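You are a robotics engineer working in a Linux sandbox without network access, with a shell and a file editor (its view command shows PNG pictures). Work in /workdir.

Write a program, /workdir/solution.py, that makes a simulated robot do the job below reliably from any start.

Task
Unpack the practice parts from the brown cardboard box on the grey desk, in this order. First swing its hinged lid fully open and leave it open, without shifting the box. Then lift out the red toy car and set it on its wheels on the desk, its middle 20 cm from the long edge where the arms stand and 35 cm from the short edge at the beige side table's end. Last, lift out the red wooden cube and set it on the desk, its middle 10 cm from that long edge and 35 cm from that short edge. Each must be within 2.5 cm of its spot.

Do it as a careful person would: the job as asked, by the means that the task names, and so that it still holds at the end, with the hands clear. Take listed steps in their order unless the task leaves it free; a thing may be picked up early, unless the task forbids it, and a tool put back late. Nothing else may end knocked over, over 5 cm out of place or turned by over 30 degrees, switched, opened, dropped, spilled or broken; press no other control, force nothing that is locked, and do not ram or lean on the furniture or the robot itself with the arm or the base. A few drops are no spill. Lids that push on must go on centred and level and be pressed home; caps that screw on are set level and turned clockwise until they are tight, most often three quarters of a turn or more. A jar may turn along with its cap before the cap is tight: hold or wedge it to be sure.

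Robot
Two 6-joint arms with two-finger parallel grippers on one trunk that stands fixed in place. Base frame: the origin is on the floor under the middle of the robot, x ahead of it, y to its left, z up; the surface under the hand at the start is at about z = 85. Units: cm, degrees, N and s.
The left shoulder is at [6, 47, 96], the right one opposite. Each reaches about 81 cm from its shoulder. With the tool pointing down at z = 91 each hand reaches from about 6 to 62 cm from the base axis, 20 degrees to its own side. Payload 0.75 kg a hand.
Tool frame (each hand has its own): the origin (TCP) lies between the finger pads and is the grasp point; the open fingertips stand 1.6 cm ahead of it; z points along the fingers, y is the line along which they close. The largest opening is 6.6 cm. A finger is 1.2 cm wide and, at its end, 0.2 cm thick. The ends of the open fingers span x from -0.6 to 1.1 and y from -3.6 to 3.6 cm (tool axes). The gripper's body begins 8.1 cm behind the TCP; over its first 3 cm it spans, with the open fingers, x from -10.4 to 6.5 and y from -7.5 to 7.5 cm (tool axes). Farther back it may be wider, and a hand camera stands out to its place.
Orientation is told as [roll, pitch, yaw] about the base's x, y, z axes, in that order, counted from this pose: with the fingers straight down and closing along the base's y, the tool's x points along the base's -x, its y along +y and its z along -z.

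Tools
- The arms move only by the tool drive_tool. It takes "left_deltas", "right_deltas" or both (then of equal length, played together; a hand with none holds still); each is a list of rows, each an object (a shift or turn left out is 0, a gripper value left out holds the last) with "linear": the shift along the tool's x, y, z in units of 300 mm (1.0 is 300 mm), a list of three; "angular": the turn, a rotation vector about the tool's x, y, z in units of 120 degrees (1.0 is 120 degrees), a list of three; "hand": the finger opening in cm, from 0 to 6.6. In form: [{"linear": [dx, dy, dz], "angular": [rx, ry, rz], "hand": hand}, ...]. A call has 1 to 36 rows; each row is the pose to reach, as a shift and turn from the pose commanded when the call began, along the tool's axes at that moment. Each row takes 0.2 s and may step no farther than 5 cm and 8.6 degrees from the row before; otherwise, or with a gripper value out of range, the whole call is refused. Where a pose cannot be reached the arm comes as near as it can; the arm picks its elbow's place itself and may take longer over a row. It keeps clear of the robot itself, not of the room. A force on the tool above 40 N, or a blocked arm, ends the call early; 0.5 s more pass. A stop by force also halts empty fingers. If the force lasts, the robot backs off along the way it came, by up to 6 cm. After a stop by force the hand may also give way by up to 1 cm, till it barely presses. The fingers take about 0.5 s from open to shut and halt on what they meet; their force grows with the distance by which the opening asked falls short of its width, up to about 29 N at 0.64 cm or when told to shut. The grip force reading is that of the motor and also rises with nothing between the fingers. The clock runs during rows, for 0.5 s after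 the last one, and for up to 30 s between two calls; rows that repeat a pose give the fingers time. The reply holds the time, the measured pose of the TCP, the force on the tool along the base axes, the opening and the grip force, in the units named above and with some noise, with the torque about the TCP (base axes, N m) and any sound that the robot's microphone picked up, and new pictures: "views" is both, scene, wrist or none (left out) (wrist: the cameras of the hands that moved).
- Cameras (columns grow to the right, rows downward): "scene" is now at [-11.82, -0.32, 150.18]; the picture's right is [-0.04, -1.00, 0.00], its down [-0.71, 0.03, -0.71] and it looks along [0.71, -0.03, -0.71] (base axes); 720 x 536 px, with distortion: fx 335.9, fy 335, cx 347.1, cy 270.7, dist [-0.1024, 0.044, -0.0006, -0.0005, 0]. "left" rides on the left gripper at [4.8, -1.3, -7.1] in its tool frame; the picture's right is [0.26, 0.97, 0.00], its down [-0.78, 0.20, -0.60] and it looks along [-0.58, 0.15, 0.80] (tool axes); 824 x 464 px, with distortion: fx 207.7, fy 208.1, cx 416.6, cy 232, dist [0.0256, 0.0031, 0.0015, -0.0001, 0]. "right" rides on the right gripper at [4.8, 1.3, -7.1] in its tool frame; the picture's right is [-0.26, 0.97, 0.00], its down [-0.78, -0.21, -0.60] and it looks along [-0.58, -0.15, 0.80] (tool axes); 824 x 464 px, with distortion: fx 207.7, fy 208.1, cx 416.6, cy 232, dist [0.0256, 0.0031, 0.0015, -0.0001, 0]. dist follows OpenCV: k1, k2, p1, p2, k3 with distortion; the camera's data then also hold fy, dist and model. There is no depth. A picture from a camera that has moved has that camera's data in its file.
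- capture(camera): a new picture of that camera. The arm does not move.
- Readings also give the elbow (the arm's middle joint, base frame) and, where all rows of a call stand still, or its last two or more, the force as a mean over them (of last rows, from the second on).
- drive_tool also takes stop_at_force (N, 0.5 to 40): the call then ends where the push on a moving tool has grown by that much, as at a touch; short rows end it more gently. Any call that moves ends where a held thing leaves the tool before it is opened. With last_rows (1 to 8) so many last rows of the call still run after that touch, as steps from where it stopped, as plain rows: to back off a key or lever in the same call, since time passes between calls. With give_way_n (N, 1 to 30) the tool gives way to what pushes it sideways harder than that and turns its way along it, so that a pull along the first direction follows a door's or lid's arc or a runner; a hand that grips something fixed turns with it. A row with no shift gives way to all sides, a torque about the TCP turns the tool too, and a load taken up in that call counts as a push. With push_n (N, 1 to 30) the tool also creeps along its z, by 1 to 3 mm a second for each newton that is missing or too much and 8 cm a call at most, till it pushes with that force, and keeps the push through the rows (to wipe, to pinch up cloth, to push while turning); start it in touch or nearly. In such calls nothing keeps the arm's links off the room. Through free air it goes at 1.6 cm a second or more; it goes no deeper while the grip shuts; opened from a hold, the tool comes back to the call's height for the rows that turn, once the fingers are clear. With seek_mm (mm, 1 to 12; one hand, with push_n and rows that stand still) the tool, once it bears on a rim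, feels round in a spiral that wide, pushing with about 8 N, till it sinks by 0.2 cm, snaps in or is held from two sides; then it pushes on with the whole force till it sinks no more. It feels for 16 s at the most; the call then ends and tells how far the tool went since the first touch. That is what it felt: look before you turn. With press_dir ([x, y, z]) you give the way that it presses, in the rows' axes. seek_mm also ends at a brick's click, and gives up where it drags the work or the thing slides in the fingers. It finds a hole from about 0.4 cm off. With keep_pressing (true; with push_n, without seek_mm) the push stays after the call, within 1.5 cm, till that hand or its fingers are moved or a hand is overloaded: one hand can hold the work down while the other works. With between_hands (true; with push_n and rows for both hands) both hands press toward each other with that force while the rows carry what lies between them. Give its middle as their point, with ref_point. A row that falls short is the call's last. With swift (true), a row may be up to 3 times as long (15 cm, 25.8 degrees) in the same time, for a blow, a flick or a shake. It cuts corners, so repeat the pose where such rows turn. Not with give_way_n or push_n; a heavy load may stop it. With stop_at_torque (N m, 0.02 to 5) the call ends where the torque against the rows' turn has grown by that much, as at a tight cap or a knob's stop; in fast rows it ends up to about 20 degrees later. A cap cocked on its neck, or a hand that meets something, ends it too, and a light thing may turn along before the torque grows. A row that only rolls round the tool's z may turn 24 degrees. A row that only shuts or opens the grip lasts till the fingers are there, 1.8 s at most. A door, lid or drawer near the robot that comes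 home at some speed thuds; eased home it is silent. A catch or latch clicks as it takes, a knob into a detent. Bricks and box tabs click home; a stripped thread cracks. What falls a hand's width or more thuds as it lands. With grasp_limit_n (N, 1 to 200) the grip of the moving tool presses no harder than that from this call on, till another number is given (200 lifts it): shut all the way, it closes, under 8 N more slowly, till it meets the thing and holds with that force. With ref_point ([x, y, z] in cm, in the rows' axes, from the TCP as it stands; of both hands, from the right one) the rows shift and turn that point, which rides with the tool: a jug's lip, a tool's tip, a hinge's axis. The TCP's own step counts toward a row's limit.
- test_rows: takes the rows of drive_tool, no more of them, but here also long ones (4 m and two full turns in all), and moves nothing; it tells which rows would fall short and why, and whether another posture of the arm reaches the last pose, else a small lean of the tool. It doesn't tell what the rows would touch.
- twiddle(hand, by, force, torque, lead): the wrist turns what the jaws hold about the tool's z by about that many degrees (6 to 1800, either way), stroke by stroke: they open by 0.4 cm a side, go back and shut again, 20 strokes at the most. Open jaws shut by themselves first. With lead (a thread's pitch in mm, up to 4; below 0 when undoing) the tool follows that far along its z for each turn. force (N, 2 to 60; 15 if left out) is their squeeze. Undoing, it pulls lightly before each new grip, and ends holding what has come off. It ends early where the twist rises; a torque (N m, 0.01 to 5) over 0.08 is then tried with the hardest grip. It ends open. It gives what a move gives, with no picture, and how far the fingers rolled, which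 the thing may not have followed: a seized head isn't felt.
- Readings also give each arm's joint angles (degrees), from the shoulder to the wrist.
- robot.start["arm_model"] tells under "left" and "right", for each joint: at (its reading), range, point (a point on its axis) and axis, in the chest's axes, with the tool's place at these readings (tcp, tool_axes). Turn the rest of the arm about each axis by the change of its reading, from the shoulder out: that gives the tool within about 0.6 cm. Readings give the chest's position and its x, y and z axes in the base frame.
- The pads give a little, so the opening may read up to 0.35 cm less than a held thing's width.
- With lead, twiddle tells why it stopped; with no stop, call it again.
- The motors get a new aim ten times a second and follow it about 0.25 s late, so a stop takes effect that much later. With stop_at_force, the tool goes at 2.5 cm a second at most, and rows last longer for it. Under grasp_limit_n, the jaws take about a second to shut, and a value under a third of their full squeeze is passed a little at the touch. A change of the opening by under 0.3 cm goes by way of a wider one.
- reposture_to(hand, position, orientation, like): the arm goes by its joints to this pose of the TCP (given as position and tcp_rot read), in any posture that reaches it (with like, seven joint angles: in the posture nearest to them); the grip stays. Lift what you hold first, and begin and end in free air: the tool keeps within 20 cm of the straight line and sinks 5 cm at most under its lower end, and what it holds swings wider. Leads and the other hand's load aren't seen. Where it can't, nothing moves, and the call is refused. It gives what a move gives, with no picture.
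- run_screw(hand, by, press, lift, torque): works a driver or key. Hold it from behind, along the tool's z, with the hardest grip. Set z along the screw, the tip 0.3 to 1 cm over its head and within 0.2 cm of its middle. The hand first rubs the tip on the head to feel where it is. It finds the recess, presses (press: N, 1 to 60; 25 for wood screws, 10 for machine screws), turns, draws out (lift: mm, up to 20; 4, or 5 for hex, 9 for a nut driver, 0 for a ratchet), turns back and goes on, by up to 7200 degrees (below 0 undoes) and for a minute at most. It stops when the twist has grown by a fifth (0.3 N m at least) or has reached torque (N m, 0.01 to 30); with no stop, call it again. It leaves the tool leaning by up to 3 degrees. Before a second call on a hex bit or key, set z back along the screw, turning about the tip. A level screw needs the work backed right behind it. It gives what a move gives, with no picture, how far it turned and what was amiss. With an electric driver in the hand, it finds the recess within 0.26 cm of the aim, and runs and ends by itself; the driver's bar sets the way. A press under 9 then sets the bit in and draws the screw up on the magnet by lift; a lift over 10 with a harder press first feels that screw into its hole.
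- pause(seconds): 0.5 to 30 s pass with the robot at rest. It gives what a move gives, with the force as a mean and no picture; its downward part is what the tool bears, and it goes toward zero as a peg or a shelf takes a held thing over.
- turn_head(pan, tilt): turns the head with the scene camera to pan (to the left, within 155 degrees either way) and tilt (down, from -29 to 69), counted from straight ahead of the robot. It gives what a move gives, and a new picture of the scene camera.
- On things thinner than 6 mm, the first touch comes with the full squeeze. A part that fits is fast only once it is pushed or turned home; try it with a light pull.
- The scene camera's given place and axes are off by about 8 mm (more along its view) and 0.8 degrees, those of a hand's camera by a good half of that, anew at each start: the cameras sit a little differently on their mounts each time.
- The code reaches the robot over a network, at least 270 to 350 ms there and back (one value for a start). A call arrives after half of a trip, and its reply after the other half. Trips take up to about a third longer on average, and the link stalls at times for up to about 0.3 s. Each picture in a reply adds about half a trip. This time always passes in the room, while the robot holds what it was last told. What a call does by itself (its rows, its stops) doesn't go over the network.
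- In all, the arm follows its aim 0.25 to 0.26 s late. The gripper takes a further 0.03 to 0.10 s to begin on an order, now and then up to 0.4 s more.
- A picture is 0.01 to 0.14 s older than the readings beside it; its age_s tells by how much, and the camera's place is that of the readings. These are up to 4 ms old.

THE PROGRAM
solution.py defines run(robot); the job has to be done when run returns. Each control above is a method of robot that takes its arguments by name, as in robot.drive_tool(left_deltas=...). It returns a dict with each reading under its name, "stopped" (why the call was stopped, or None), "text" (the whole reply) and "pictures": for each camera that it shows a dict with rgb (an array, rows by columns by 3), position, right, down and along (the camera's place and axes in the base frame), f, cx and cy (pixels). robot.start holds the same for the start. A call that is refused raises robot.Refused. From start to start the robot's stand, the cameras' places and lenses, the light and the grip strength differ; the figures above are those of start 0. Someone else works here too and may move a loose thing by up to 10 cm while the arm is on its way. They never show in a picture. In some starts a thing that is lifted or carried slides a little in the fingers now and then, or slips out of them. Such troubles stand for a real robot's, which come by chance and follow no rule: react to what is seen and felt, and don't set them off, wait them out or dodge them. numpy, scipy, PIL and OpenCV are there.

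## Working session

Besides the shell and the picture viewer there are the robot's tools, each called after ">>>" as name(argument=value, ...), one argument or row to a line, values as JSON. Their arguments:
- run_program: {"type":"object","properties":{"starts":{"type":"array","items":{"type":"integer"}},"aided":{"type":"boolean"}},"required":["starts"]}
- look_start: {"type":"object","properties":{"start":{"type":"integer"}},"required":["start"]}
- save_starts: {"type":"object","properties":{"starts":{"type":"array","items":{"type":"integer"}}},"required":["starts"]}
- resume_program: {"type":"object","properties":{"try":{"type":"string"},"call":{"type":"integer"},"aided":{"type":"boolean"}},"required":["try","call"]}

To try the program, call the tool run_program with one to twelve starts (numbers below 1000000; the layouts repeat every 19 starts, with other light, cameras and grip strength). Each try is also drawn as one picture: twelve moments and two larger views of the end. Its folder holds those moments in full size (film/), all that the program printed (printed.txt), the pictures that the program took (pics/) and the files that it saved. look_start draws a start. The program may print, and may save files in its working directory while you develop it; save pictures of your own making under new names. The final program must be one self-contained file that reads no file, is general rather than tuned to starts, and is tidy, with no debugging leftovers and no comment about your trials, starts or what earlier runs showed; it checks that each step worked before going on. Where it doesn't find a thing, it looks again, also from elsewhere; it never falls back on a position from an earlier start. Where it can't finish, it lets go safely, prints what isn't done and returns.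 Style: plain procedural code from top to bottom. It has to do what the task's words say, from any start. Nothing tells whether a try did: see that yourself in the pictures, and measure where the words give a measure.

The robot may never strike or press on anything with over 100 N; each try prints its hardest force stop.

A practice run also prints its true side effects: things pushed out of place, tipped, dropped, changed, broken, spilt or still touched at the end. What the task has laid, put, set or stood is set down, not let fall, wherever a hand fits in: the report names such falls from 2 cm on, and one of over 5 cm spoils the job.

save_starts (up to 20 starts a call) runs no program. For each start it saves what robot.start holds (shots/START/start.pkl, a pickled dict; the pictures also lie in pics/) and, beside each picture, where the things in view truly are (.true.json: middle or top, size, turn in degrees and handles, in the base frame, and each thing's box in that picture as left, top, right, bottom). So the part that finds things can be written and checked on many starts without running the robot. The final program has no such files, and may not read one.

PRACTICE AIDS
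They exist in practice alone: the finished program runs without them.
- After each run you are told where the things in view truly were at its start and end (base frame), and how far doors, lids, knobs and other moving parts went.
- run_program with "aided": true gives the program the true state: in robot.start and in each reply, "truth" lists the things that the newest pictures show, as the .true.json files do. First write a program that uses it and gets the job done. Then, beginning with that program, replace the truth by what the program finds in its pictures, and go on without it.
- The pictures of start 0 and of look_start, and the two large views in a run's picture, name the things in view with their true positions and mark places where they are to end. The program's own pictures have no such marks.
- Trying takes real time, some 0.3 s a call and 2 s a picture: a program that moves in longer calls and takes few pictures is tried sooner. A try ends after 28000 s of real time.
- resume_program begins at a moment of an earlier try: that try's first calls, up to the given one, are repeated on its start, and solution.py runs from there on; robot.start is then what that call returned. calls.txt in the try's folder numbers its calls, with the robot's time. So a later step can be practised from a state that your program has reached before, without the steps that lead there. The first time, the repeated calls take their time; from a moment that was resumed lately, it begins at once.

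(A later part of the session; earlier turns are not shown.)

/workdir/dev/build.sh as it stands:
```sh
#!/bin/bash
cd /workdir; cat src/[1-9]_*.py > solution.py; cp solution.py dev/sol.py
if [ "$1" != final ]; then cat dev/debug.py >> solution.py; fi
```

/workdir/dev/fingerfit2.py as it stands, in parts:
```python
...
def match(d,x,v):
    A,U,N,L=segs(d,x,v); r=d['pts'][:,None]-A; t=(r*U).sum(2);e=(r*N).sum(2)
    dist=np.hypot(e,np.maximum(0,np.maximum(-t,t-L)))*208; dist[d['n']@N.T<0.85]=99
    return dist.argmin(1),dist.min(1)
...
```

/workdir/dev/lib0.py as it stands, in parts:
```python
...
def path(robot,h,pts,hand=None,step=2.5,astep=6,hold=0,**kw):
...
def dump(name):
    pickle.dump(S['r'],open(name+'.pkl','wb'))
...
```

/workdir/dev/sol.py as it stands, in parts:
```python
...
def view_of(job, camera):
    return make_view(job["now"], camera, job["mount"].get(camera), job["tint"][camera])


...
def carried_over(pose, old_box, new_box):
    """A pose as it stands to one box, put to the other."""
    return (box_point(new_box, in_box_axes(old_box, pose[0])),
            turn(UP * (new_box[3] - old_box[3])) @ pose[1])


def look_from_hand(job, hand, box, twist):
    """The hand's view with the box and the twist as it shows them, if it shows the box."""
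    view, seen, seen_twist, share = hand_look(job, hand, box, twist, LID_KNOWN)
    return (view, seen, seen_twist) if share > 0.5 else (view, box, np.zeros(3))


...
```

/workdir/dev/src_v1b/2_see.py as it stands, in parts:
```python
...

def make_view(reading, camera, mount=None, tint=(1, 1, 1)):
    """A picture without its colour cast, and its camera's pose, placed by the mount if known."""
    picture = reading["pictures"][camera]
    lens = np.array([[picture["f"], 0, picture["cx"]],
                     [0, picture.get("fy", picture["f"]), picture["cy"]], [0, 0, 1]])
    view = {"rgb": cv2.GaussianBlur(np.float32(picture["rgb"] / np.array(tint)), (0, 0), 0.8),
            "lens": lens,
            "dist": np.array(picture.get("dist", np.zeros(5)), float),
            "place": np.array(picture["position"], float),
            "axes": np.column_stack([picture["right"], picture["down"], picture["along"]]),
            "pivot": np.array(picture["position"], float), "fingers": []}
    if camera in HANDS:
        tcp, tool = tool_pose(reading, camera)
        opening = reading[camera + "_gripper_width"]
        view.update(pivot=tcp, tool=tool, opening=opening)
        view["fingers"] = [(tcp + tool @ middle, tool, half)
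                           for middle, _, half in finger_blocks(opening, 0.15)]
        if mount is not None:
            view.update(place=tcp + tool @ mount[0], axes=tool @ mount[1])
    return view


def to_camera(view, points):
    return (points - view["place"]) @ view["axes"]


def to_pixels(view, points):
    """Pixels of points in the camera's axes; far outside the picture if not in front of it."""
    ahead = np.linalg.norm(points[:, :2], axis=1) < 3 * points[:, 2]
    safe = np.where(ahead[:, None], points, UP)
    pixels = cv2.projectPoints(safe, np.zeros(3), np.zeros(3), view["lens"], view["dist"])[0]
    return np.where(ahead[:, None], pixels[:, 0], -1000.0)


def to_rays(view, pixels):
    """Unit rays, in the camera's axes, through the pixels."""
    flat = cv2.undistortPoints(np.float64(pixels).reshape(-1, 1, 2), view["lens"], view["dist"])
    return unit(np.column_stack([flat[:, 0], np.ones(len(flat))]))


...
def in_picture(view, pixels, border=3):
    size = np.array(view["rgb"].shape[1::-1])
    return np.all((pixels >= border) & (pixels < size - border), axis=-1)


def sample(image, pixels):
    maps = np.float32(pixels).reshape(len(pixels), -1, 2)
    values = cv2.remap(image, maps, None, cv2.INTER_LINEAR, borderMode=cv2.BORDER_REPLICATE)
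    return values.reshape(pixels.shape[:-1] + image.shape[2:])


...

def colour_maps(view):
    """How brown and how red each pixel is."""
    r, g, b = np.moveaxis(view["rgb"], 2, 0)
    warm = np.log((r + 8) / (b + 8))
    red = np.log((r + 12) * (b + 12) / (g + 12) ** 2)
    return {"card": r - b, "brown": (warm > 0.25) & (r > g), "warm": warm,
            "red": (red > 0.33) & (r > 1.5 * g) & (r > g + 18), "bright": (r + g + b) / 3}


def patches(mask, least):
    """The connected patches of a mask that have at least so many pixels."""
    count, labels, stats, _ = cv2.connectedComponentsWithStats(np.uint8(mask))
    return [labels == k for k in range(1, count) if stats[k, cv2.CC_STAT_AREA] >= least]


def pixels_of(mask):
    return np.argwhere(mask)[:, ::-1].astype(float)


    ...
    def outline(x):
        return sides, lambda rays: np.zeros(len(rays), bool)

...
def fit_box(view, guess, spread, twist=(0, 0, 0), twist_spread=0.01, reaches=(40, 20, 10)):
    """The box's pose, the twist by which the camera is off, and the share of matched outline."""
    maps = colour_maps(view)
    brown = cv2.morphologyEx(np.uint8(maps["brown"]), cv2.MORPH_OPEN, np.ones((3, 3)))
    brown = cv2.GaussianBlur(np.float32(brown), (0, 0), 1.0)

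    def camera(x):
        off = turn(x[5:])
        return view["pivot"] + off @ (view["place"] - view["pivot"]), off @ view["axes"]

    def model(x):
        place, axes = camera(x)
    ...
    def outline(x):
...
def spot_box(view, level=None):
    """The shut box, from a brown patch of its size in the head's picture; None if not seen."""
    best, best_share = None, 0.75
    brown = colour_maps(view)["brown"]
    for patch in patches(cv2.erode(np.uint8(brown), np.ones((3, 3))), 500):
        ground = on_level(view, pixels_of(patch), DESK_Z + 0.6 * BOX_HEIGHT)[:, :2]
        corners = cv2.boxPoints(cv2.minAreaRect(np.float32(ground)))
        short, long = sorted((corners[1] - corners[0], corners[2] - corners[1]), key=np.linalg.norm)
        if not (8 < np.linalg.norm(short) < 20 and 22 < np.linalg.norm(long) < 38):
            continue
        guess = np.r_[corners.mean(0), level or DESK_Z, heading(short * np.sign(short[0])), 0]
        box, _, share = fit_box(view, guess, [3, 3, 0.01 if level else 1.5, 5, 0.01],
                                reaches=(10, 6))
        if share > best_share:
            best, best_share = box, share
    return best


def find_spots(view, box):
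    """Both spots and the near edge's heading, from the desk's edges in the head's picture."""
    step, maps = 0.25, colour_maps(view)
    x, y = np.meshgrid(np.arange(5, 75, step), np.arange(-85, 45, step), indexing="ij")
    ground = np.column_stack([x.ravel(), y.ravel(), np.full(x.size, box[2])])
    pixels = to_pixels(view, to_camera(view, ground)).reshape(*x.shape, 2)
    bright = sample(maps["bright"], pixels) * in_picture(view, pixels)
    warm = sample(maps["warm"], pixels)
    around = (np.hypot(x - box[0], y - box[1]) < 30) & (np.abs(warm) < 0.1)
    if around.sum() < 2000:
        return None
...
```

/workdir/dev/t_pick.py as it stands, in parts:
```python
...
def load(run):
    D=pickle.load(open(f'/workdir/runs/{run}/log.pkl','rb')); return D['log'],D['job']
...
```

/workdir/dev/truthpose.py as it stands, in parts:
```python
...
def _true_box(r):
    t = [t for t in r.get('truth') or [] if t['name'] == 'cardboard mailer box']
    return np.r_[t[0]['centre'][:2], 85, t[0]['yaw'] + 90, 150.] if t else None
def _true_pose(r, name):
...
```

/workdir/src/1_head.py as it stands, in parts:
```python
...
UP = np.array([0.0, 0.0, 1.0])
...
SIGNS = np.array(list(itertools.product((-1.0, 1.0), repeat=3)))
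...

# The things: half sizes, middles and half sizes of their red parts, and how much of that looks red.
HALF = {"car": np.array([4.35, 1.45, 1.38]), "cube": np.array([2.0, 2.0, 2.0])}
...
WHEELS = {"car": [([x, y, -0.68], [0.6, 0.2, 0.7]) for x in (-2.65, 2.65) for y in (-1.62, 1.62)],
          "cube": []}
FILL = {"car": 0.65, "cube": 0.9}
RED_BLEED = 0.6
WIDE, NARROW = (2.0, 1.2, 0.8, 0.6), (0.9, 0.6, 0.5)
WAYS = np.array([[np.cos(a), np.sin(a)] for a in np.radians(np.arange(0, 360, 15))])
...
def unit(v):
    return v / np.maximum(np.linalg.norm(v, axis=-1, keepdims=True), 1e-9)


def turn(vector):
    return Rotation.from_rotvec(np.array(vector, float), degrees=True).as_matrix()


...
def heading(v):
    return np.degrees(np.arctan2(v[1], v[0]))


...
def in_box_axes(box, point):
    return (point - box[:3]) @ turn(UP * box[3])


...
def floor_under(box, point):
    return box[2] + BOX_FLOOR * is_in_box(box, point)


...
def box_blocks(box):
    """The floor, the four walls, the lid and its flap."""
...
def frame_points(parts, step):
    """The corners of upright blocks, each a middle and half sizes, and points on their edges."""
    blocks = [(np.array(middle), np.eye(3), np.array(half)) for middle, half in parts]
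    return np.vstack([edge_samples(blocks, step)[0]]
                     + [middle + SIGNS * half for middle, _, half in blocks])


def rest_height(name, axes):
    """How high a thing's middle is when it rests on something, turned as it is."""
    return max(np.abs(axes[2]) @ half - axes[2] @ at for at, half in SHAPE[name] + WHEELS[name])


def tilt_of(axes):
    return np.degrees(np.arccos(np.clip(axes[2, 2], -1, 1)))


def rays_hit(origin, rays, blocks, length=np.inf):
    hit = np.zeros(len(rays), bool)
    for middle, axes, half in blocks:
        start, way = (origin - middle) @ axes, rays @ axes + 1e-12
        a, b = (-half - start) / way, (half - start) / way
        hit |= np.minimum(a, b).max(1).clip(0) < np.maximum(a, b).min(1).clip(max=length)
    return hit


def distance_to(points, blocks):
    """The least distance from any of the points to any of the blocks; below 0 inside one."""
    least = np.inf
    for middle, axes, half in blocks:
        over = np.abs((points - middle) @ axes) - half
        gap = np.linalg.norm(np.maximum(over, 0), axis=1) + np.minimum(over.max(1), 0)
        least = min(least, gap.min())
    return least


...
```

View /tmp/m.png

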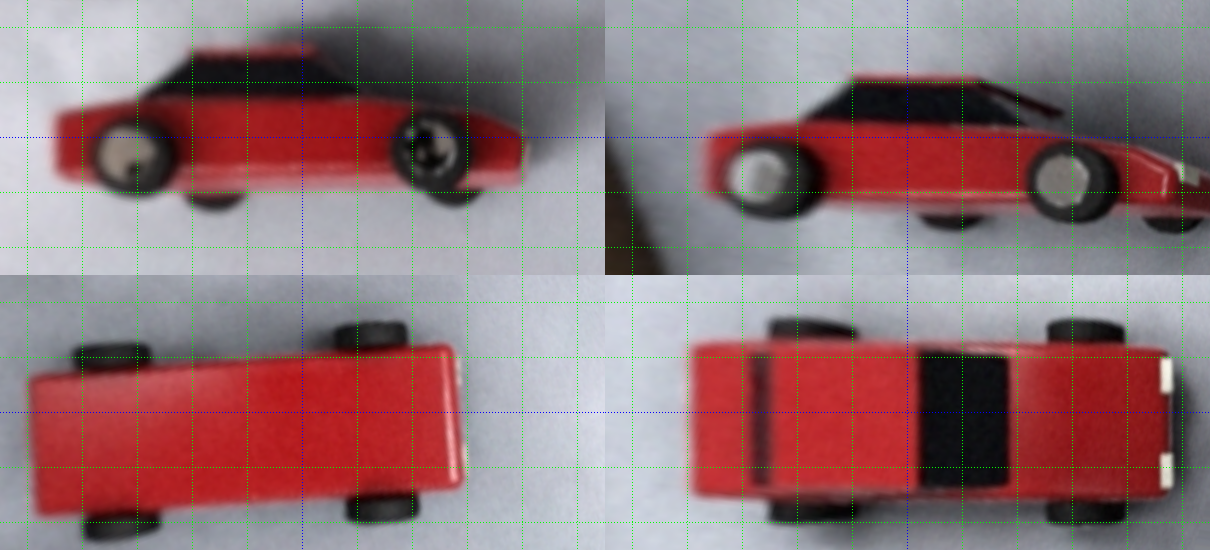

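```bash
cd /workdir && python3 - <<'E'
p='src/1_head.py'; s=open(p).read()
a=s.index('# The things:'); b=s.index('RED_BLEED')
s=s[:a]+'''# The things: their half sizes, and the middles and half sizes of their red and their dark parts.
HALF = {"car": np.array([4.35, 1.45, 1.38]), "cube": np.array([2.0, 2.0, 2.0])}
RED = {"car": [([-1.68, 0, -0.27], [2.68, 1.42, 0.56]), ([2.6, 0, -0.52], [1.6, 1.42, 0.31]),
               ([1.8, 0, -0.3], [0.9, 1.42, 0.5]), ([-0.7, 0, 1.3], [1.2, 1.23, 0.06])],
       "cube": [([0, 0, 0], [1.95, 1.95, 1.95])]}
DARK = {"car": [([-0.6, 0, 0.55], [1.9, 1.27, 0.2]), ([-0.65, 0, 1.0], [1.45, 1.23, 0.22])]
        + [([x, y, -0.68], [0.6, 0.2, 0.7]) for x in (-2.65, 2.65) for y in (-1.62, 1.62)],
        "cube": []}
# How a car may lie after a fall: on either side, on its roof, or with one end up on a wall.
TOPPLED = ([113, 0, 0], [-113, 0, 0], [180, 0, 0], [0, 35, 0], [0, -35, 0])
'''+s[b:]
s=s.replace('SHAPE[name] + WHEELS[name]','RED[name] + DARK[name]')
a=s.index('def rays_hit'); b=s.index('def distance_to')
s=s[:a]+'''def hit_depth(origin, rays, blocks):
    """How far along each ray the first block is met; infinite where none is."""
    depth = np.full(len(rays), np.inf)
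    for middle, axes, half in blocks:
        start, way = (origin - middle) @ axes, rays @ axes + 1e-12
        a, b = (-half - start) / way, (half - start) / way
        near, far = np.minimum(a, b).max(1).clip(0), np.maximum(a, b).min(1)
        depth = np.where(near < far, np.minimum(depth, near), depth)
    return depth


def rays_hit(origin, rays, blocks, length=np.inf):
    return hit_depth(origin, rays, blocks) < length


'''+s[b:]
open(p,'w').write(s)

p='src/2_see.py'; s=open(p).read()
a=s.index('def colour_maps'); b=s.index('def patches')
s=s[:a]+s[b:]
s=s.replace('''def make_view(''','''def colour_maps(rgb):
    """How brown, how red and how bright each pixel is."""
    r, g, b = np.moveaxis(rgb, 2, 0)
    warm = np.log((r + 8) / (b + 8))
    red = np.log((r + 12) * (b + 12) / (g + 12) ** 2)
    return {"rgb": rgb, "card": r - b, "brown": (warm > 0.25) & (r > g), "warm": warm,
            "red": np.float32((red > 0.33) & (r > 1.5 * g) & (r > g + 18)),
            "pink": np.float32((red > 0.1) & (r > g + 18)), "bright": (r + g + b) / 3}


def make_view(''')
s=s.replace('''    view = {"rgb": cv2.GaussianBlur(np.float32(picture["rgb"] / np.array(tint)), (0, 0), 0.8),
            "lens": lens,
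            "dist": np.array(picture.get("dist", np.zeros(5)), float),
            "place": np.array(picture["position"], float),
            "axes": np.column_stack([picture["right"], picture["down"], picture["along"]]),
            "pivot": np.array(picture["position"], float), "fingers": []}
''','''    view = colour_maps(cv2.GaussianBlur(np.float32(picture["rgb"] / np.array(tint)), (0, 0), 0.8))
    view.update(lens=lens, dist=np.array(picture.get("dist", np.zeros(5)), float),
                place=np.array(picture["position"], float),
                axes=np.column_stack([picture["right"], picture["down"], picture["along"]]),
                pivot=np.array(picture["position"], float), fingers=[])
''')
s=s.replace('    maps = colour_maps(view)\n','').replace('maps["','view["').replace('colour_maps(view)["','view["')
s=s.replace('step, maps = 0.25, colour_maps(view)','step = 0.25')
s=s.replace('''    brown = view["brown"]
    for patch in patches(cv2.erode(np.uint8(brown),''','''    for patch in patches(cv2.erode(np.uint8(view["brown"]),''')
open(p,'w').write(s)
p='src/4_move.py'; s=open(p).read(); s=s.replace('colour_maps(view)["','view["'); open(p,'w').write(s)
p='src/6_plan.py'; s=open(p).read(); s=s.replace('SHAPE[name]','RED[name]'); open(p,'w').write(s)
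E
cat > src/3_things.py <<'E'
def red_rays(view):
    """Unit rays, in the base's axes, through the red pixels, and the number of each one's patch."""
    red = cv2.erode(np.uint8(view["red"]), np.ones((2, 2)), anchor=(0, 0))
    labels = cv2.connectedComponents(cv2.dilate(red, np.ones((2, 2)), anchor=(1, 1)))[1]
    rays = to_rays(view, pixels_of(labels)) if labels.any() else np.zeros((0, 3))
    return rays @ view["axes"].T, labels[labels > 0]


def colour_check(view, name, pose, blocks):
    """How many pixels a thing so posed would make red, and how many pixels speak against it."""
    middle, axes = pose
    corners = to_pixels(view, to_camera(view, middle + (SIGNS * HALF[name]) @ axes.T))
    corners = corners.clip(0, view["red"].shape[::-1])
    pixels = corners.min(0) + GRID * np.ptp(corners, axis=0)
    rays = to_rays(view, pixels) @ view["axes"].T
    red, dark = (hit_depth(view["place"], rays, [(middle + axes @ at, axes, np.array(half))
                                                 for at, half in parts[name]])
                 for parts in (RED, DARK))
    shown = np.minimum(red, dark) < hit_depth(view["place"], rays, blocks)
    wrong = np.where(red < dark, 1 - sample(view["pink"], pixels)[:, 0],
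                     sample(view["red"], pixels)[:, 0])
    area = np.prod(np.ptp(corners, axis=0)) / len(GRID)
    return area * np.sum(shown & (red < dark)), area * wrong[shown].sum()


def fit_thing(view, reds, labels, name, guess, height_spread, blocks, margins):
    """Fit a thing near a guessed pose to the red outline, minding what the blocks hide.

    Each round takes the red patches that lie within a margin, in cm, of the last outline.
    Returns the pose, the outline's misfit in cm, which red rays it covers and its colour check;
    None if nothing red is there.
    """
    place, shape, x = view["place"], frame_points(RED[name], 0.5), np.zeros(5)
    if name == "car" and unit(place - guess[0]) @ guess[1][:, 2] < 0.2:
        shape = shape[shape[:, 2] < 1]  # the roof is red only from above
    spread = [5, 5, height_spread, 60, 12 if abs(guess[1][2, 0]) > 0.2 else 0.01]

    def pose(y):
        axes = turn(UP * y[3]) @ guess[1] @ turn([0, y[4], 0])
        return guess[0] + y[:3] + UP * (rest_height(name, axes) - rest_height(name, guess[1])), axes

    def points(y):
        middle, axes = pose(y)
        return middle + shape @ axes.T

    for margin in margins:
        sight = guess[0] + x[:3] - place
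        side = unit(np.cross(sight, view["axes"][:, 1]))
        frame = np.column_stack([side, np.cross(unit(sight), side), unit(sight)])
        pixel = np.linalg.norm(sight) / view["lens"][0, 0]

        def extents(rays):
            local = rays @ frame
            return np.linalg.norm(sight) * local[:, :2] / local[:, 2:].clip(0.05) @ WAYS.T

        model, red = extents(points(x) - place), extents(reds)
        beyond = np.max(red - model.max(0), axis=1)
        whole, near, inside = (np.bincount(labels, beyond < limit) for limit in (np.inf, margin, 0))
        covered = (beyond < margin) & ((near > 0.8 * whole) | (inside > 0.2 * inside.sum()))[labels]
        hidden = rays_hit(place, points(x) - place, blocks, 1.0)
        hidden |= ~in_picture(view, to_pixels(view, to_camera(view, points(x))))
        if covered.sum() < 20 or hidden.all():
            return None
        seen = red[covered].max(0) + RED_BLEED * pixel
        weights = np.where(hidden[model.argmax(0)], 0.5, 1.0)

        def misses(y):
            return weights * (extents(points(y)[~hidden] - place).max(0) - seen)

        def errors(y):
            miss = misses(y) / 0.3
            return np.r_[miss / (1 + miss ** 2) ** 0.25, y / spread]

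        x = least_squares(errors, x, x_scale=[1, 1, 1, 10, 10], max_nfev=12).x
    due, wrong = colour_check(view, name, pose(x), blocks)
    return {"pose": pose(x), "misfit": np.sqrt(np.mean(misses(x) ** 2)), "pixel": pixel,
            "covered": np.all(red < extents(points(x) - place).max(0) + 0.4, axis=1),
            "due": due, "wrong": wrong}


def is_good(fit):
    return bool(fit) and fit["misfit"] < 0.35 + fit["pixel"] and fit["wrong"] < 0.5 * fit["due"]


def worth(fits):
    """How well these fits together explain the red in a picture; a toppled thing counts less."""
    found = [fit for fit in fits if fit]
    if len(found) == 2 and np.linalg.norm(found[0]["pose"][0] - found[1]["pose"][0]) < 3:
        return -np.inf
    return np.any([fit["covered"] for fit in found], axis=0).sum() - sum(
        WRONG_W * fit["wrong"] + (fit["misfit"] + TOPPLE_W * (tilt_of(fit["pose"][1]) > 5)) * fit["due"]
        for fit in found)


WRONG_W, TOPPLE_W = 1.0, 0.05


def find_things(view, box):
    """The poses of the car and the cube that together best explain the red on the desk."""
    reds, labels = red_rays(view)
    ground = view["place"] + reds * ((box[2] + 2 - view["place"][2]) / reds[:, 2:].clip(max=-0.01))
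    within = np.all(np.abs(in_box_axes(box, ground)[:, :2] - [-3, -15]) < [22, 45], axis=1)
    reds, labels, ground = reds[within], labels[within], ground[within]
    blocks = box_blocks(box)[1:] + view["fingers"]

    def fits_near(name, middle, turns, schedules):
        guesses = [(np.r_[middle[:2], floor_under(box, middle) + rest_height(name, axes)], axes)
                   for axes in turns]
        fits = [fit_thing(view, reds, labels, name, guess, 0.05, blocks, margins)
                for guess in guesses for margins in schedules]
        return [fit for fit in fits if fit]

    cars, cubes, unused = [], [], np.ones(len(reds), bool)
    for _ in range(8):
        if unused.sum() < 12:
            break
        some = ground[unused][::1 + unused.sum() // 300]
        seed = some[np.argmax((np.linalg.norm(some[:, None] - some, axis=2) < 2).sum(1))]
        near = np.linalg.norm(ground - seed, axis=1) < 4.0
        unused &= ~near
        turns = [turn(UP * yaw) for yaw in range(0, 360, 45)]
        cubes += fits_near("cube", ground[near].mean(0), turns[:2], (WIDE, NARROW))
        upright = fits_near("car", ground[near].mean(0), turns, (WIDE, NARROW))
        if upright:
            middle, axes = max(upright, key=lambda fit: worth([fit]))["pose"]
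            turns = [axes @ turn(UP * yaw) @ turn(lie) for yaw in (0, 180) for lie in TOPPLED]
            cars += upright + fits_near("car", middle, turns, [WIDE])
    choices = [[None, *filter(is_good, fits)] for fits in (cars, cubes)]
    best = max(itertools.product(*choices), key=worth)
    return {name: fit["pose"] for name, fit in zip(("car", "cube"), best) if fit}


E
sed -i 's/^WAYS = .*/&\nGRID = (np.mgrid[:40, :40].reshape(2, -1).T + 0.5) \/ 40/' src/1_head.py; bash dev/build.sh; cat dev/t_find.py | head -50
```

```text
from t_pick import *
import time,re
def tr(r,n):
    for t in r.get('truth') or []:
        if t['name']==n: return np.array(t['centre']),t['yaw']
for run in sys.argv[1:]:
    L,job=load(run); txt=open(f'/workdir/runs/{run}/out.txt').read().split('\n'); last=None; n=0
    for i,l in enumerate(txt):
        m=re.match(r'drive #(\d+)',l)
        if not m: continue
        k=int(m.group(1)); r=L[k]
        if not txt[i+1].startswith(('hand_look','track_box')): continue
        nums=[np.array(x.split(),float) for x in re.findall(r'\[([^]]*)\]',txt[i+1])]
        if nums[0][4]<149.99 or nums[0][4]>150.01: continue
        cam=list(r['pictures'])[0]; job['now']=r; B=tr(r,'cardboard mailer box')
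        if B is None: continue
        key=(cam,tuple(np.round(np.array(r[cam+'_position'])/3)) if cam!='scene' else 0,tuple(np.round(tr(r,'toy car')[0])) if tr(r,'toy car') else 0,tuple(np.round(tr(r,'wooden cube')[0])) if tr(r,'wooden cube') else 0)
        last=last or set()
        if key in last: continue
        last.add(key)
        if cam=='scene': v,b=view_of(job,'scene'),nums[0]
        else: v,b,tw=look_from_hand(job,cam,nums[0],nums[1])
        t=time.time(); T=find_things(v,b); t=time.time()-t; o=[]
        for name,full in (('car','toy car'),('cube','wooden cube')):
            q=tr(r,full)
            if q is None: o.append(f"{name} unseen {name in T}"); continue
            want=(q[0]-B[0])@turn(UP*(B[1]+90))
            o.append(f"{name} "+(f"{(in_box_axes(b,T[name][0])-want)[:2].round(1)} {wrap(heading(T[name][1][:,0])-b[3]-q[1]+B[1]+90) if name=='car' else (heading(T[name][1][:,0])-q[1]+45)%90-45:.0f}" if name in T else 'MISSED'))
        print(run[-7:],k,cam[0],*o,f'{t:.1f}s')
```

```bash
cd /workdir && cat > dev/t_find2.py <<'E'
import pickle,sys,re,time,os
sys.path.insert(0,'/workdir/dev')
import sol
from sol import *
from multiprocessing import Pool
exec(open('/workdir/dev/truthpose.py').read())
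np.set_printoptions(precision=1,suppress=True)
def cases(run):
    fn=f'/tmp/cases_{run}.pkl'
    if os.path.exists(fn): return pickle.load(open(fn,'rb'))
    d=pickle.load(open(f'/workdir/runs/{run}/log.pkl','rb')); L,job=d['log'],d['job']; txt=open(f'/workdir/runs/{run}/out.txt').read().split('\n'); C=[]; tb=None
    for i,l in enumerate(txt):
        m=re.match(r'drive #(\d+)',l)
        if not m: continue
        k=int(m.group(1)); r=L[k]; tb=_true_box(r) if _true_box(r) is not None else tb
        if i+2>=len(txt) or not txt[i+1].startswith(('hand_look','track_box')) or not txt[i+2].startswith(('find_things','TRUE')): continue
        nums=[np.array(x.split(),float) for x in re.findall(r'\[([^]]*)\]',txt[i+1])]
        C.append((run,k,dict(job,now=r),nums,tb))
    pickle.dump(C,open(fn,'wb')); return C
_good=sol.is_good
def one(c):
    run,k,job,nums,tb=c; r=job['now']; cam=list(r['pictures'])[0]
    if cam=='scene': v,b=view_of(job,'scene'),nums[0]
    else: v,b,tw=look_from_hand(job,cam,nums[0],nums[1])
    F=[]
    def spy(f): F.append(f); return _good(f)
    sol.is_good=spy
    t=time.process_time(); T=find_things(v,b); t=time.process_time()-t; o=[]; bad=False
    for name in HALF:
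        q=_true_pose(r,name)
        if q is None: o.append(f'{name} unseen {name in T}'); continue
        q=carried_over(q,tb,b)
        if name not in T: o.append(f'{name} MISSED d{np.linalg.norm(q[0]-v["place"]):.0f}'); bad=True; continue
        e=(T[name][0]-q[0])[:2]; up=np.degrees(np.arccos(np.clip(T[name][1][:,2]@q[1][:,2],-1,1))); d=np.linalg.norm(q[0]-v['place'])
        s=f'{name} d{d:.0f} {e}'
        if name=='car':
            G=[f for f in F if np.linalg.norm(f['pose'][0]-q[0])<2.5 and _good(f) and f['due']>0]
            same=[f for f in G if f['pose'][1][:,2]@q[1][:,2]>0.9]; other=[f for f in G if f['pose'][1][:,2]@q[1][:,2]<=0.9]
            s+=f' t{tilt_of(q[1]):.0f} off{up:.0f}'
            if same:
                a=max(same,key=lambda f:worth([f])); s+=f" wr{a['wrong']/a['due']:.2f} mf{a['misfit']:.2f}"
                if other: z=max(other,key=lambda f:worth([f])); s+=f" lead{(worth([a])-worth([z]))/a['due']:.2f}/{tilt_of(z['pose'][1]):.0f}"
        o.append(s)
    return f"{run[:3]}_{run[9:]} {k} {cam[0]} "+' | '.join(o)+f' {t:.0f}s'
if __name__=='__main__':
    C=[c for run in sys.argv[1:] for c in cases(run)]
    print(*Pool(2).map(one,C,1),sep='\n')
E
OMP_NUM_THREADS=1 python3 dev/t_find2.py 019_start20 019_start22 | cut -d'|' -f1
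```

```text
multiprocessing.pool.RemoteTraceback: 
"""
Traceback (most recent call last):
  File "/workdir/dev/t_find2.py", line 28, in one
    t=time.process_time(); T=find_things(v,b); t=time.process_time()-t; o=[]; bad=False
                             ~~~~~~~~~~~^^^^^
  File "/workdir/dev/sol.py", line 634, in find_things
    cubes += fits_near("cube", ground[near].mean(0), turns[:2], (WIDE, NARROW))
             ~~~~~~~~~^^^^^^^^^^^^^^^^^^^^^^^^^^^^^^^^^^^^^^^^^^^^^^^^^^^^^^^^^
  File "/workdir/dev/sol.py", line 621, in fits_near
    fits = [fit_thing(view, reds, labels, name, guess, 0.05, blocks, margins)
            ~~~~~~~~~^^^^^^^^^^^^^^^^^^^^^^^^^^^^^^^^^^^^^^^^^^^^^^^^^^^^^^^^
  File "/workdir/dev/sol.py", line 587, in fit_thing
    due, wrong = colour_check(view, name, pose(x), blocks)
                 ~~~~~~~~~~~~^^^^^^^^^^^^^^^^^^^^^^^^^^^^^
  File "/workdir/dev/sol.py", line 532, in colour_check
    wrong = np.where(red < dark, 1 - sample(view["pink"], pixels)[:, 0],
                                     ~~~~~~~~~~~~~~~~~~~~~~~~~~~~^^^^^^
IndexError: too many indices for array: array is 1-dimensional, but 2 were indexed
"""

The above exception was the direct cause of the following exception:

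Traceback (most recent call last):
  File "/workdir/dev/t_find2.py", line 47, in <module>
    print(*Pool(2).map(one,C,1),sep='\n')
           ~~~~~~~~~~~^^^^^^^^^
IndexError: too many indices for array: array is 1-dimensional, but 2 were indexed
```

```bash
cd /workdir && sed -i 's/, pixels)\[:, 0\]/, pixels)/' src/3_things.py && bash dev/build.sh && OMP_NUM_THREADS=1 python3 dev/t_find2.py 019_start20 019_start22 2>&1| sed -E 's/\| cube d[0-9]+//' | tail -25
```

```text
019_20 20 s car d80 [-0.   0.1] t0 off0 wr0.21 mf0.09 lead0.23/180  [0.3 0.1] 5s
019_20 21 r car d19 [-0.  0.] t0 off0 wr0.13 mf0.11 lead0.21/180  [-0.1  0.2] 7s
019_20 40 s car d90 [-0.2 -0. ] t179 off1 wr0.16 mf0.12 lead0.03/1  [0.3 0.1] 5s
019_20 41 r car d19 [-1.9  0.5] t179 off179 wr0.03 mf0.22 lead-0.04/0 | cube MISSED d50 4s
019_20 63 s car d84 [-0.3  0.1] t113 off1 wr0.31 mf0.32 lead0.02/2  [0.3 0.1] 5s
019_20 64 r car d20 [-0.2 -0.1] t113 off0 wr0.25 mf0.07 lead1.27/113 | cube MISSED d46 6s
019_20 85 s car d85 [-0.  -0.1] t0 off0 wr0.27 mf0.18 lead0.07/180  [0.2 0. ] 6s
019_20 86 r car d20 [ 0.1 -0.2] t0 off0 wr0.11 mf0.08 lead0.22/180  [-0.1  0.5] 9s
019_20 107 s car d85 [-0.1 -0.1] t0 off0 wr0.27 mf0.15 lead0.07/180  [0.3 0.1] 6s
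019_22 20 s car d83 [ 0.1 -0.1] t0 off0 wr0.26 mf0.18 lead0.15/180  [0.6 0.3] 5s
019_22 21 r car d19 [0. 0.] t0 off0 wr0.13 mf0.09 lead0.23/180  [0.  0.4] 10s
019_22 39 s car d87 [-0.4 -0.2] t179 off1 wr0.14 mf0.16 lead0.02/4  [0.6 0.3] 4s
019_22 40 r car d19 [1.6 0.1] t179 off165 wr0.15 mf0.36 lead-0.22/14 | cube MISSED d49 3s
019_22 67 s car d85 [-0.6 -0. ] t179 off1 wr0.09 mf0.15 lead0.08/0  [0.6 0.3] 5s
019_22 69 r car d19 [-0.   0.1] t179 off1 wr0.03 mf0.11 lead0.03/0  [-0.1  0.4] 9s
019_22 93 s car d87 [-0.4  0.2] t113 off2 wr0.10 mf0.23 lead0.03/180  [0.5 0.3] 5s
019_22 94 r car d20 [-0.  -0.2] t113 off1 wr0.25 mf0.11 lead0.77/26  [-0.3  0.6] 11s
019_22 118 s car d86 [-1.4  0.1] t0 off20 wr0.32 mf0.11 lead0.27/28  [0.6 0.3] 5s
019_22 119 r car d20 [-0.2 -0.3] t0 off0 wr0.11 mf0.09 lead0.21/180  [-0.6 -0.4] 6s
019_22 141 s car d87 [-1.  -0.2] t0 off16 wr0.38 mf0.17 lead0.04/26  [0.6 0.3] 5s
```

```bash
cd /workdir && cat > /tmp/a.py <<'E'
import sys; sys.path.insert(0,'/workdir/dev')
from t_find2 import *
from PIL import Image
cols=[]
C=[c for run in ('019_start20','019_start22') for c in cases(run) if 'scene' in c[2]['now']['pictures']]
for run,k,job,nums,tb in C[:8]:
    v=view_of(job,'scene'); q=carried_over(_true_pose(job['now'],'car'),tb,nums[0]) if 0 else carried_over(sys.modules['t_find2']._true_pose(job['now'],'car'),tb,nums[0])
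    px=to_pixels(v,to_camera(v,q[0][None]))[0].astype(int); sl=np.s_[px[1]-20:px[1]+20,px[0]-20:px[0]+20]
    rgb=v['rgb']; rg=rgb[...,0]-rgb[...,1]; strong=(v['red']>0)&(rg>0.6*cv2.dilate(rg,np.ones((5,5))))
    col=[rgb[sl],np.dstack([v['pink'][sl]*120+v['red'][sl]*120]*3),np.dstack([strong[sl]*255]*3)]
    cols.append(cv2.resize(np.uint8(np.vstack(col).clip(0,255)),None,fx=4,fy=4,interpolation=cv2.INTER_NEAREST))
Image.fromarray(np.hstack(cols)).save('/tmp/m.png')
E
python3 /tmp/a.py
```

```text
(no output)
```

View /tmp/m.png

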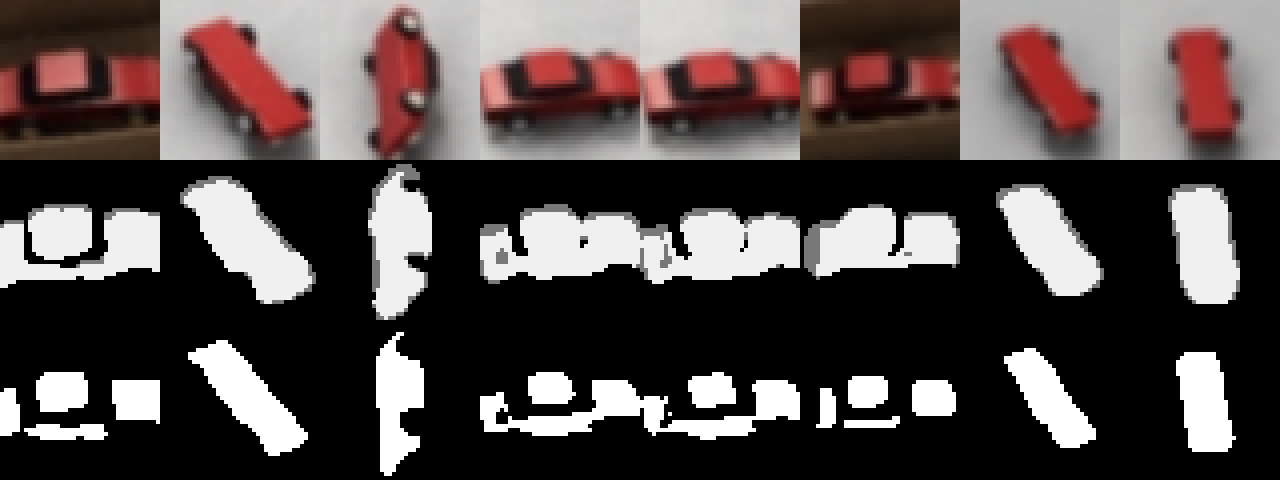

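```bash
cd /workdir && python3 - <<'E'
p='src/2_see.py'; s=open(p).read()
a=s.index('def colour_maps'); b=s.index('def make_view')
s=s[:a]+'''def colour_maps(rgb):
    """How brown, red and bright each pixel is; paint is red without its blur, and half in glare."""
    r, g, b = np.moveaxis(rgb, 2, 0)
    warm = np.log((r + 8) / (b + 8))
    hue = np.log((r + 12) * (b + 12) / (g + 12) ** 2)
    red, pink = (hue > 0.33) & (r > 1.5 * g) & (r > g + 18), (hue > 0.1) & (r > g + 18)
    paint = np.where(red, r - g > 0.6 * cv2.dilate(r - g, np.ones((5, 5))), 0.5 * pink)
    return {"rgb": rgb, "card": r - b, "brown": (warm > 0.25) & (r > g), "warm": warm, "red": red,
            "paint": np.float32(paint), "bright": (r + g + b) / 3}


'''+s[b:]
open(p,'w').write(s)
p='src/3_things.py'; s=open(p).read()
s=s.replace('''    wrong = np.where(red < dark, 1 - sample(view["pink"], pixels),
                     sample(view["red"], pixels))
''','''    paint = sample(view["paint"], pixels)
    wrong = np.where(red < dark, 1 - paint, CLASH_W * paint)
''')
s=s.replace('WRONG_W, TOPPLE_W = 1.0, 0.05','WRONG_W, TOPPLE_W, CLASH_W = 2.0, 0.1, 1.0')
s=s.replace('''            turns = [axes @ turn(UP * yaw) @ turn(lie) for yaw in (0, 180) for lie in TOPPLED]
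''','''            spine = middle + np.outer(np.linspace(-1, 1, 9), axes[:, 0]) * HALF["car"][0]
            lies = TOPPLED + PROPPED * int(distance_to(spine, blocks[:4]) < 1.5)
            turns = [axes @ turn(UP * yaw) @ turn(lie) for yaw in (0, 180) for lie in lies]
''')
open(p,'w').write(s)
p='src/1_head.py'; s=open(p).read()
s=s.replace('TOPPLED = ([113, 0, 0], [-113, 0, 0], [180, 0, 0], [0, 35, 0], [0, -35, 0])','TOPPLED, PROPPED = ([113, 0, 0], [-113, 0, 0], [180, 0, 0]), ([0, 35, 0], [0, -35, 0])')
open(p,'w').write(s)
E
bash dev/build.sh && OMP_NUM_THREADS=1 python3 dev/t_find2.py 019_start20 019_start22 2>&1| sed -E 's/\| cube d[0-9]+//' | tail -25
```

```text
019_20 20 s car d80 [0.  0.1] t0 off0 wr0.30 mf0.09 lead0.58/180  [0.3 0.1] 5s
019_20 21 r car d19 [-0.   0.1] t0 off0 wr0.12 mf0.11 lead0.55/180  [-0.1  0.2] 7s
019_20 40 s car d90 [-0.2 -0. ] t179 off1 wr0.23 mf0.12 lead0.27/0  [0.3 0.1] 5s
019_20 41 r car d19 [-1.9  0.5] t179 off179 wr0.15 mf0.22 lead-0.04/0 | cube MISSED d50 3s
019_20 63 s car d84 [-0.3  0.1] t113 off1 wr0.26 mf0.32 lead0.39/113  [0.3 0.1] 5s
019_20 64 r car d20 [-0.2 -0.1] t113 off0 wr0.20 mf0.07 | cube MISSED d46 5s
019_20 85 s car d85 [-0.  -0.1] t0 off0 wr0.33 mf0.18 lead0.58/180  [0.2 0. ] 5s
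019_20 86 r car d20 [ 0.1 -0.2] t0 off0 wr0.16 mf0.08 lead0.48/180  [-0.1  0.5] 9s
019_20 107 s car d85 [-0.1 -0.1] t0 off0 wr0.32 mf0.15 lead0.61/180  [0.3 0.1] 5s
019_22 20 s car d83 [ 0.1 -0.1] t0 off0 wr0.37 mf0.18  [0.6 0.3] 4s
019_22 21 r car d19 [0.  0.1] t0 off0 wr0.14 mf0.12 lead0.56/180  [0.  0.4] 6s
019_22 39 s car d87 [-0.4 -0.2] t179 off1 wr0.25 mf0.16 lead0.17/0  [0.6 0.3] 2s
019_22 40 r car MISSED d19 | cube MISSED d49 3s
019_22 67 s car d85 [-0.6 -0. ] t179 off1 wr0.20 mf0.15 lead0.16/0  [0.6 0.3] 4s
019_22 69 r car d19 [-0.   0.1] t179 off1 wr0.06 mf0.11 lead0.06/0  [-0.1  0.2] 6s
019_22 93 s car d87 [-0.4  0.2] t113 off2 wr0.15 mf0.23 lead0.08/180  [0.5 0.3] 4s
019_22 94 r car d20 [-0.  -0.2] t113 off1 wr0.26 mf0.11  [-0.3  0.6] 8s
019_22 118 s car MISSED d86  [0.6 0.3] 4s
019_22 119 r car d20 [-0.2 -0.3] t0 off0 wr0.18 mf0.09 lead0.50/180 | cube MISSED d44 5s
019_22 141 s car d87 [-0.2 -0.1] t0 off0 wr0.32 mf0.29 lead0.58/180  [0.6 0.3] 5s
```

```bash
cd /workdir && cat > dev/t_fits.py <<'E'
import sys; sys.path.insert(0,'/workdir/dev')
import t_find2
from t_find2 import *
from PIL import Image
tiles=[]
for a in sys.argv[1:]:
    run,k=a.split(':'); run,k,job,nums,tb=[c for c in cases(run) if c[1]==int(k)][0]; r=job['now']; cam=list(r['pictures'])[0]
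    if cam=='scene': v,b=view_of(job,'scene'),nums[0]
    else: v,b,tw=look_from_hand(job,cam,nums[0],nums[1])
    F=[]; sol.is_good=lambda f:(F.append(f),t_find2._good(f))[1]
    find_things(v,b); q=carried_over(t_find2._true_pose(r,'car'),tb,b); print(a,b,'true',q[0],round(heading(q[1][:,0])))
    F=[f for f in F if np.linalg.norm(f['pose'][0]-q[0])<3.5]; seen=set()
    for f in sorted(F,key=lambda f:-worth([f])):
        key=(round(tilt_of(f['pose'][1])/20),round(heading(f['pose'][1][:,0])/30))
        if key in seen or len(seen)>2: continue
        seen.add(key); print(f"  t{tilt_of(f['pose'][1]):.0f} y{heading(f['pose'][1][:,0]):.0f} {f['pose'][0]-q[0]} cov{f['covered'].sum()} due{f['due']:.0f} wr{f['wrong']:.0f} mf{f['misfit']:.2f} w{worth([f]):.0f}")
    px=to_pixels(v,to_camera(v,q[0][None]))[0]; h=v['lens'][0,0]*7/np.linalg.norm(q[0]-v['place']); bb=(px[0]-h,px[1]-h,px[0]+h,px[1]+h)
    tiles.append(np.vstack([np.array(Image.fromarray(np.uint8(im.clip(0,255))).crop(bb).resize((250,250))) for im in (v['rgb'],np.dstack([v['paint']*255,v['red']*120,v['paint']*255]))]))
Image.fromarray(np.hstack(tiles)).save('/tmp/m.png')
E
python3 dev/t_fits.py 019_start20:41 019_start22:40 019_start22:69 019_start22:118 019_start22:93
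```

```text
019_start20:41 [ 38.    9.1  85.    0.4 150. ] true [ 46.1 -30.3  86.3] -163
  t0 y21 [-1.9  0.5  0.1] cov4247 due4011 wr1181 mf0.14 w1321
  t0 y-159 [-2.1  0.4  0.1] cov4247 due4102 wr1265 mf0.15 w1114
  t180 y20 [-2.   0.4  0. ] cov4247 due5113 wr756 mf0.22 w1103
019_start22:40 [ 40.1  15.2  85.3   0.8 150. ] true [ 42.6 -22.2  86.6] -167
  t0 y10 [1.6 0.1 0.1] cov2752 due2953 wr1229 mf0.16 w-186
  t0 y-170 [1.4 0.1 0.1] cov2752 due3076 wr1340 mf0.27 w-751
  t180 y-170 [1.3 0.1 0. ] cov2752 due3795 wr972 mf0.36 w-943
019_start22:69 [ 41.4  15.5  85.4   0.4 150. ] true [ 43.3 -14.   86.7] -5
  t180 y-4 [-0.   0.1  0. ] cov4485 due4403 wr245 mf0.11 w3051
  t180 y176 [-0.2  0.1  0. ] cov4485 due4401 wr271 mf0.12 w2990
  t0 y-4 [-0.1  0.2  0.1] cov4485 due3527 wr739 mf0.06 w2790
019_start22:118 [ 40.1  14.8  83.9   0.6 150. ] true [ 44.3 -11.5  85.3] -115
  t0 y-115 [-0.3 -0.2 -0. ] cov339 due313 wr115 mf0.36 w-5
  t0 y60 [-0.3  0.1 -0. ] cov339 due310 wr188 mf0.31 w-134
  t113 y73 [-1.4  0.3  0.3] cov318 due213 wr191 mf0.33 w-157
019_start22:93 [ 40.1  14.8  83.9   0.7 150. ] true [ 45.9 -10.1  85.6] -82
  t113 y96 [-0.4  0.2  0. ] cov405 due381 wr56 mf0.23 w167
  t113 y-83 [-0.4 -0.1  0. ] cov405 due384 wr63 mf0.24 w150
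  t180 y-85 [-0.6 -0.2 -0.3] cov405 due340 wr81 mf0.22 w134
```

View /tmp/m.png

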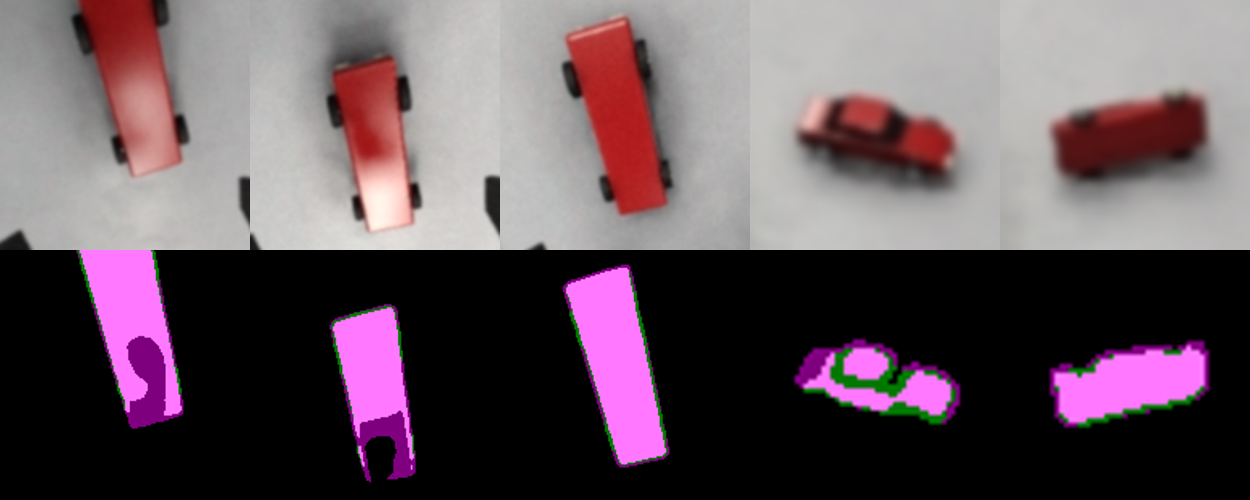

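```bash
cd /workdir && python3 - <<'E'
p='src/2_see.py'; s=open(p).read()
a=s.index('def colour_maps'); b=s.index('def make_view')
s=s[:a]+'''def colour_maps(rgb):
    """How brown and how bright each pixel is, where it is red, and where so without the blur."""
    r, g, b = np.moveaxis(rgb, 2, 0)
    warm = np.log((r + 8) / (b + 8))
    hue = np.log((r + 12) * (b + 12) / (g + 12) ** 2)
    red = (hue > 0.33) & (r > 1.5 * g) & (r > g + 18)
    pink = np.uint8(~red & (r > g + 18) & (b > 0.88 * g) & (b > 90))
    glare = cv2.morphologyEx(pink, cv2.MORPH_OPEN, np.ones((3, 3))) > 0
    paint = glare | (red & (r - g > 0.6 * cv2.dilate(r - g, np.ones((5, 5)))))
    return {"rgb": rgb, "card": r - b, "brown": (warm > 0.25) & (r > g), "warm": warm,
            "bright": (r + g + b) / 3, "red": red | glare, "paint": np.float32(paint)}


'''+s[b:]
open(p,'w').write(s)
p='src/3_things.py'; s=open(p).read()
s=s.replace('''    """How many pixels a thing so posed would make red, and how many pixels speak against it."""''','''    """How many pixels a thing so posed would make red, how many of them are not, and how many
    of those that it would make dark are red."""''')
a=s.index('    paint = sample(view["paint"]'); b=s.index('def fit_thing')
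s=s[:a]+'''    paint, area = sample(view["paint"], pixels), np.prod(np.ptp(corners, axis=0)) / len(GRID)
    return {"due": area * np.sum(shown & (red < dark)),
            "lack": area * np.sum(1 - paint[shown & (red < dark)]),
            "clash": area * np.sum(paint[shown & (dark < red)])}


'''+s[b:]
s=s.replace('''    due, wrong = colour_check(view, name, pose(x), blocks)
''','').replace('''            "due": due, "wrong": wrong}''','''            **colour_check(view, name, pose(x), blocks)}''')
s=s.replace('fit["wrong"] < 0.5 * fit["due"]','fit["lack"] < 0.45 * fit["due"]')
a=s.index('    return np.any([fit["covered"]'); b=s.index('def find_things')
s=s[:a]+'''    faults = [fit["lack"] + 2 * fit["clash"]
              + (fit["misfit"] / 2 + 0.03 * (tilt_of(fit["pose"][1]) > 5)) * fit["covered"].sum()
              for fit in found]
    return np.any([fit["covered"] for fit in found], axis=0).sum() - sum(faults)


'''+s[b:]
open(p,'w').write(s)
E
sed -i "s/wr{a\['wrong'\]\/a\['due'\]:.2f}/lk{a['lack']\/a['due']:.2f} w{worth([a])\/a['due']:.2f}/" dev/t_find2.py; sed -i "s/wr{f\['wrong'\]:.0f}/lk{f['lack']:.0f} cl{f['clash']:.0f}/" dev/t_fits.py
bash dev/build.sh && OMP_NUM_THREADS=1 python3 dev/t_find2.py 019_start20 019_start22 2>&1| sed -E 's/\| cube d[0-9]+//' | tail -25
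```

```text
019_20 20 s car d80 [0.  0.1] t0 off0 lk0.29 w0.76 mf0.09 lead0.28/180  [0.3 0.1] 5s
019_20 21 r car d19 [-0.   0.1] t0 off0 lk0.10 w0.87 mf0.11 lead0.20/180  [-0.1  0.2] 6s
019_20 40 s car d90 [-0.2 -0. ] t179 off1 lk0.21 w0.77 mf0.12 lead0.30/113  [0.3 0.1] 4s
019_20 41 r car d19 [-2.1  0.3] t179 off1 lk0.03 w0.93 mf0.07 lead0.25/0 | cube MISSED d50 2s
019_20 63 s car d84 [-0.1 -0. ] t113 off0 lk0.15 w0.81 mf0.19 lead0.42/180  [0.3 0.1] 3s
019_20 64 r car d20 [-0.2 -0.1] t113 off0 lk0.12 w0.88 mf0.08 | cube MISSED d46 4s
019_20 85 s car d85 [ 0.1 -0. ] t0 off0 lk0.27 w0.77 mf0.12 lead0.35/180  [0.2 0. ] 4s
019_20 86 r car d20 [ 0.1 -0.2] t0 off0 lk0.13 w0.86 mf0.08 lead0.17/180  [-0.1  0.5] 6s
019_20 107 s car d85 [-0. -0.] t0 off0 lk0.28 w0.75 mf0.12 lead0.36/180  [0.3 0.1] 4s
019_22 20 s car d83 [ 0.1 -0.1] t0 off0 lk0.38 w0.62 mf0.18  [0.6 0.3] 4s
019_22 21 r car d19 [0. 0.] t0 off0 lk0.14 w0.81 mf0.10 lead0.21/180  [0.  0.4] 6s
019_22 39 s car d87 [-0.4 -0.2] t179 off1 lk0.22 w0.72 mf0.16 lead0.23/113  [0.6 0.3] 2s
019_22 40 r car d19 [1.7 0.2] t179 off1 lk0.06 w0.88 mf0.06 lead0.27/0 | cube MISSED d49 2s
019_22 67 s car d85 [-0.6 -0. ] t179 off1 lk0.18 w0.79 mf0.15 lead0.27/0  [0.6 0.3] 4s
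019_22 69 r car d19 [-0.   0.1] t179 off1 lk0.07 w0.86 mf0.11 lead0.19/0  [-0.1  0.2] 9s
019_22 93 s car d87 [-0.4  0.2] t113 off2 lk0.12 w0.70 mf0.23 lead0.11/180  [0.5 0.3] 5s
019_22 94 r car d20 [-0.  -0.2] t113 off0 lk0.13 w0.77 mf0.12  [-0.3  0.6] 9s
019_22 118 s car d86 [-0.2  0. ] t0 off0 lk0.24 w0.81 mf0.13 lead0.24/180  [0.6 0.3] 4s
019_22 119 r car d20 [-0.2 -0.3] t0 off0 lk0.14 w0.85 mf0.09 lead0.18/180 | cube MISSED d44 5s
019_22 141 s car d87 [-0.2 -0.1] t0 off0 lk0.32 w0.56 mf0.29 lead0.28/180  [0.6 0.3] 4s
```

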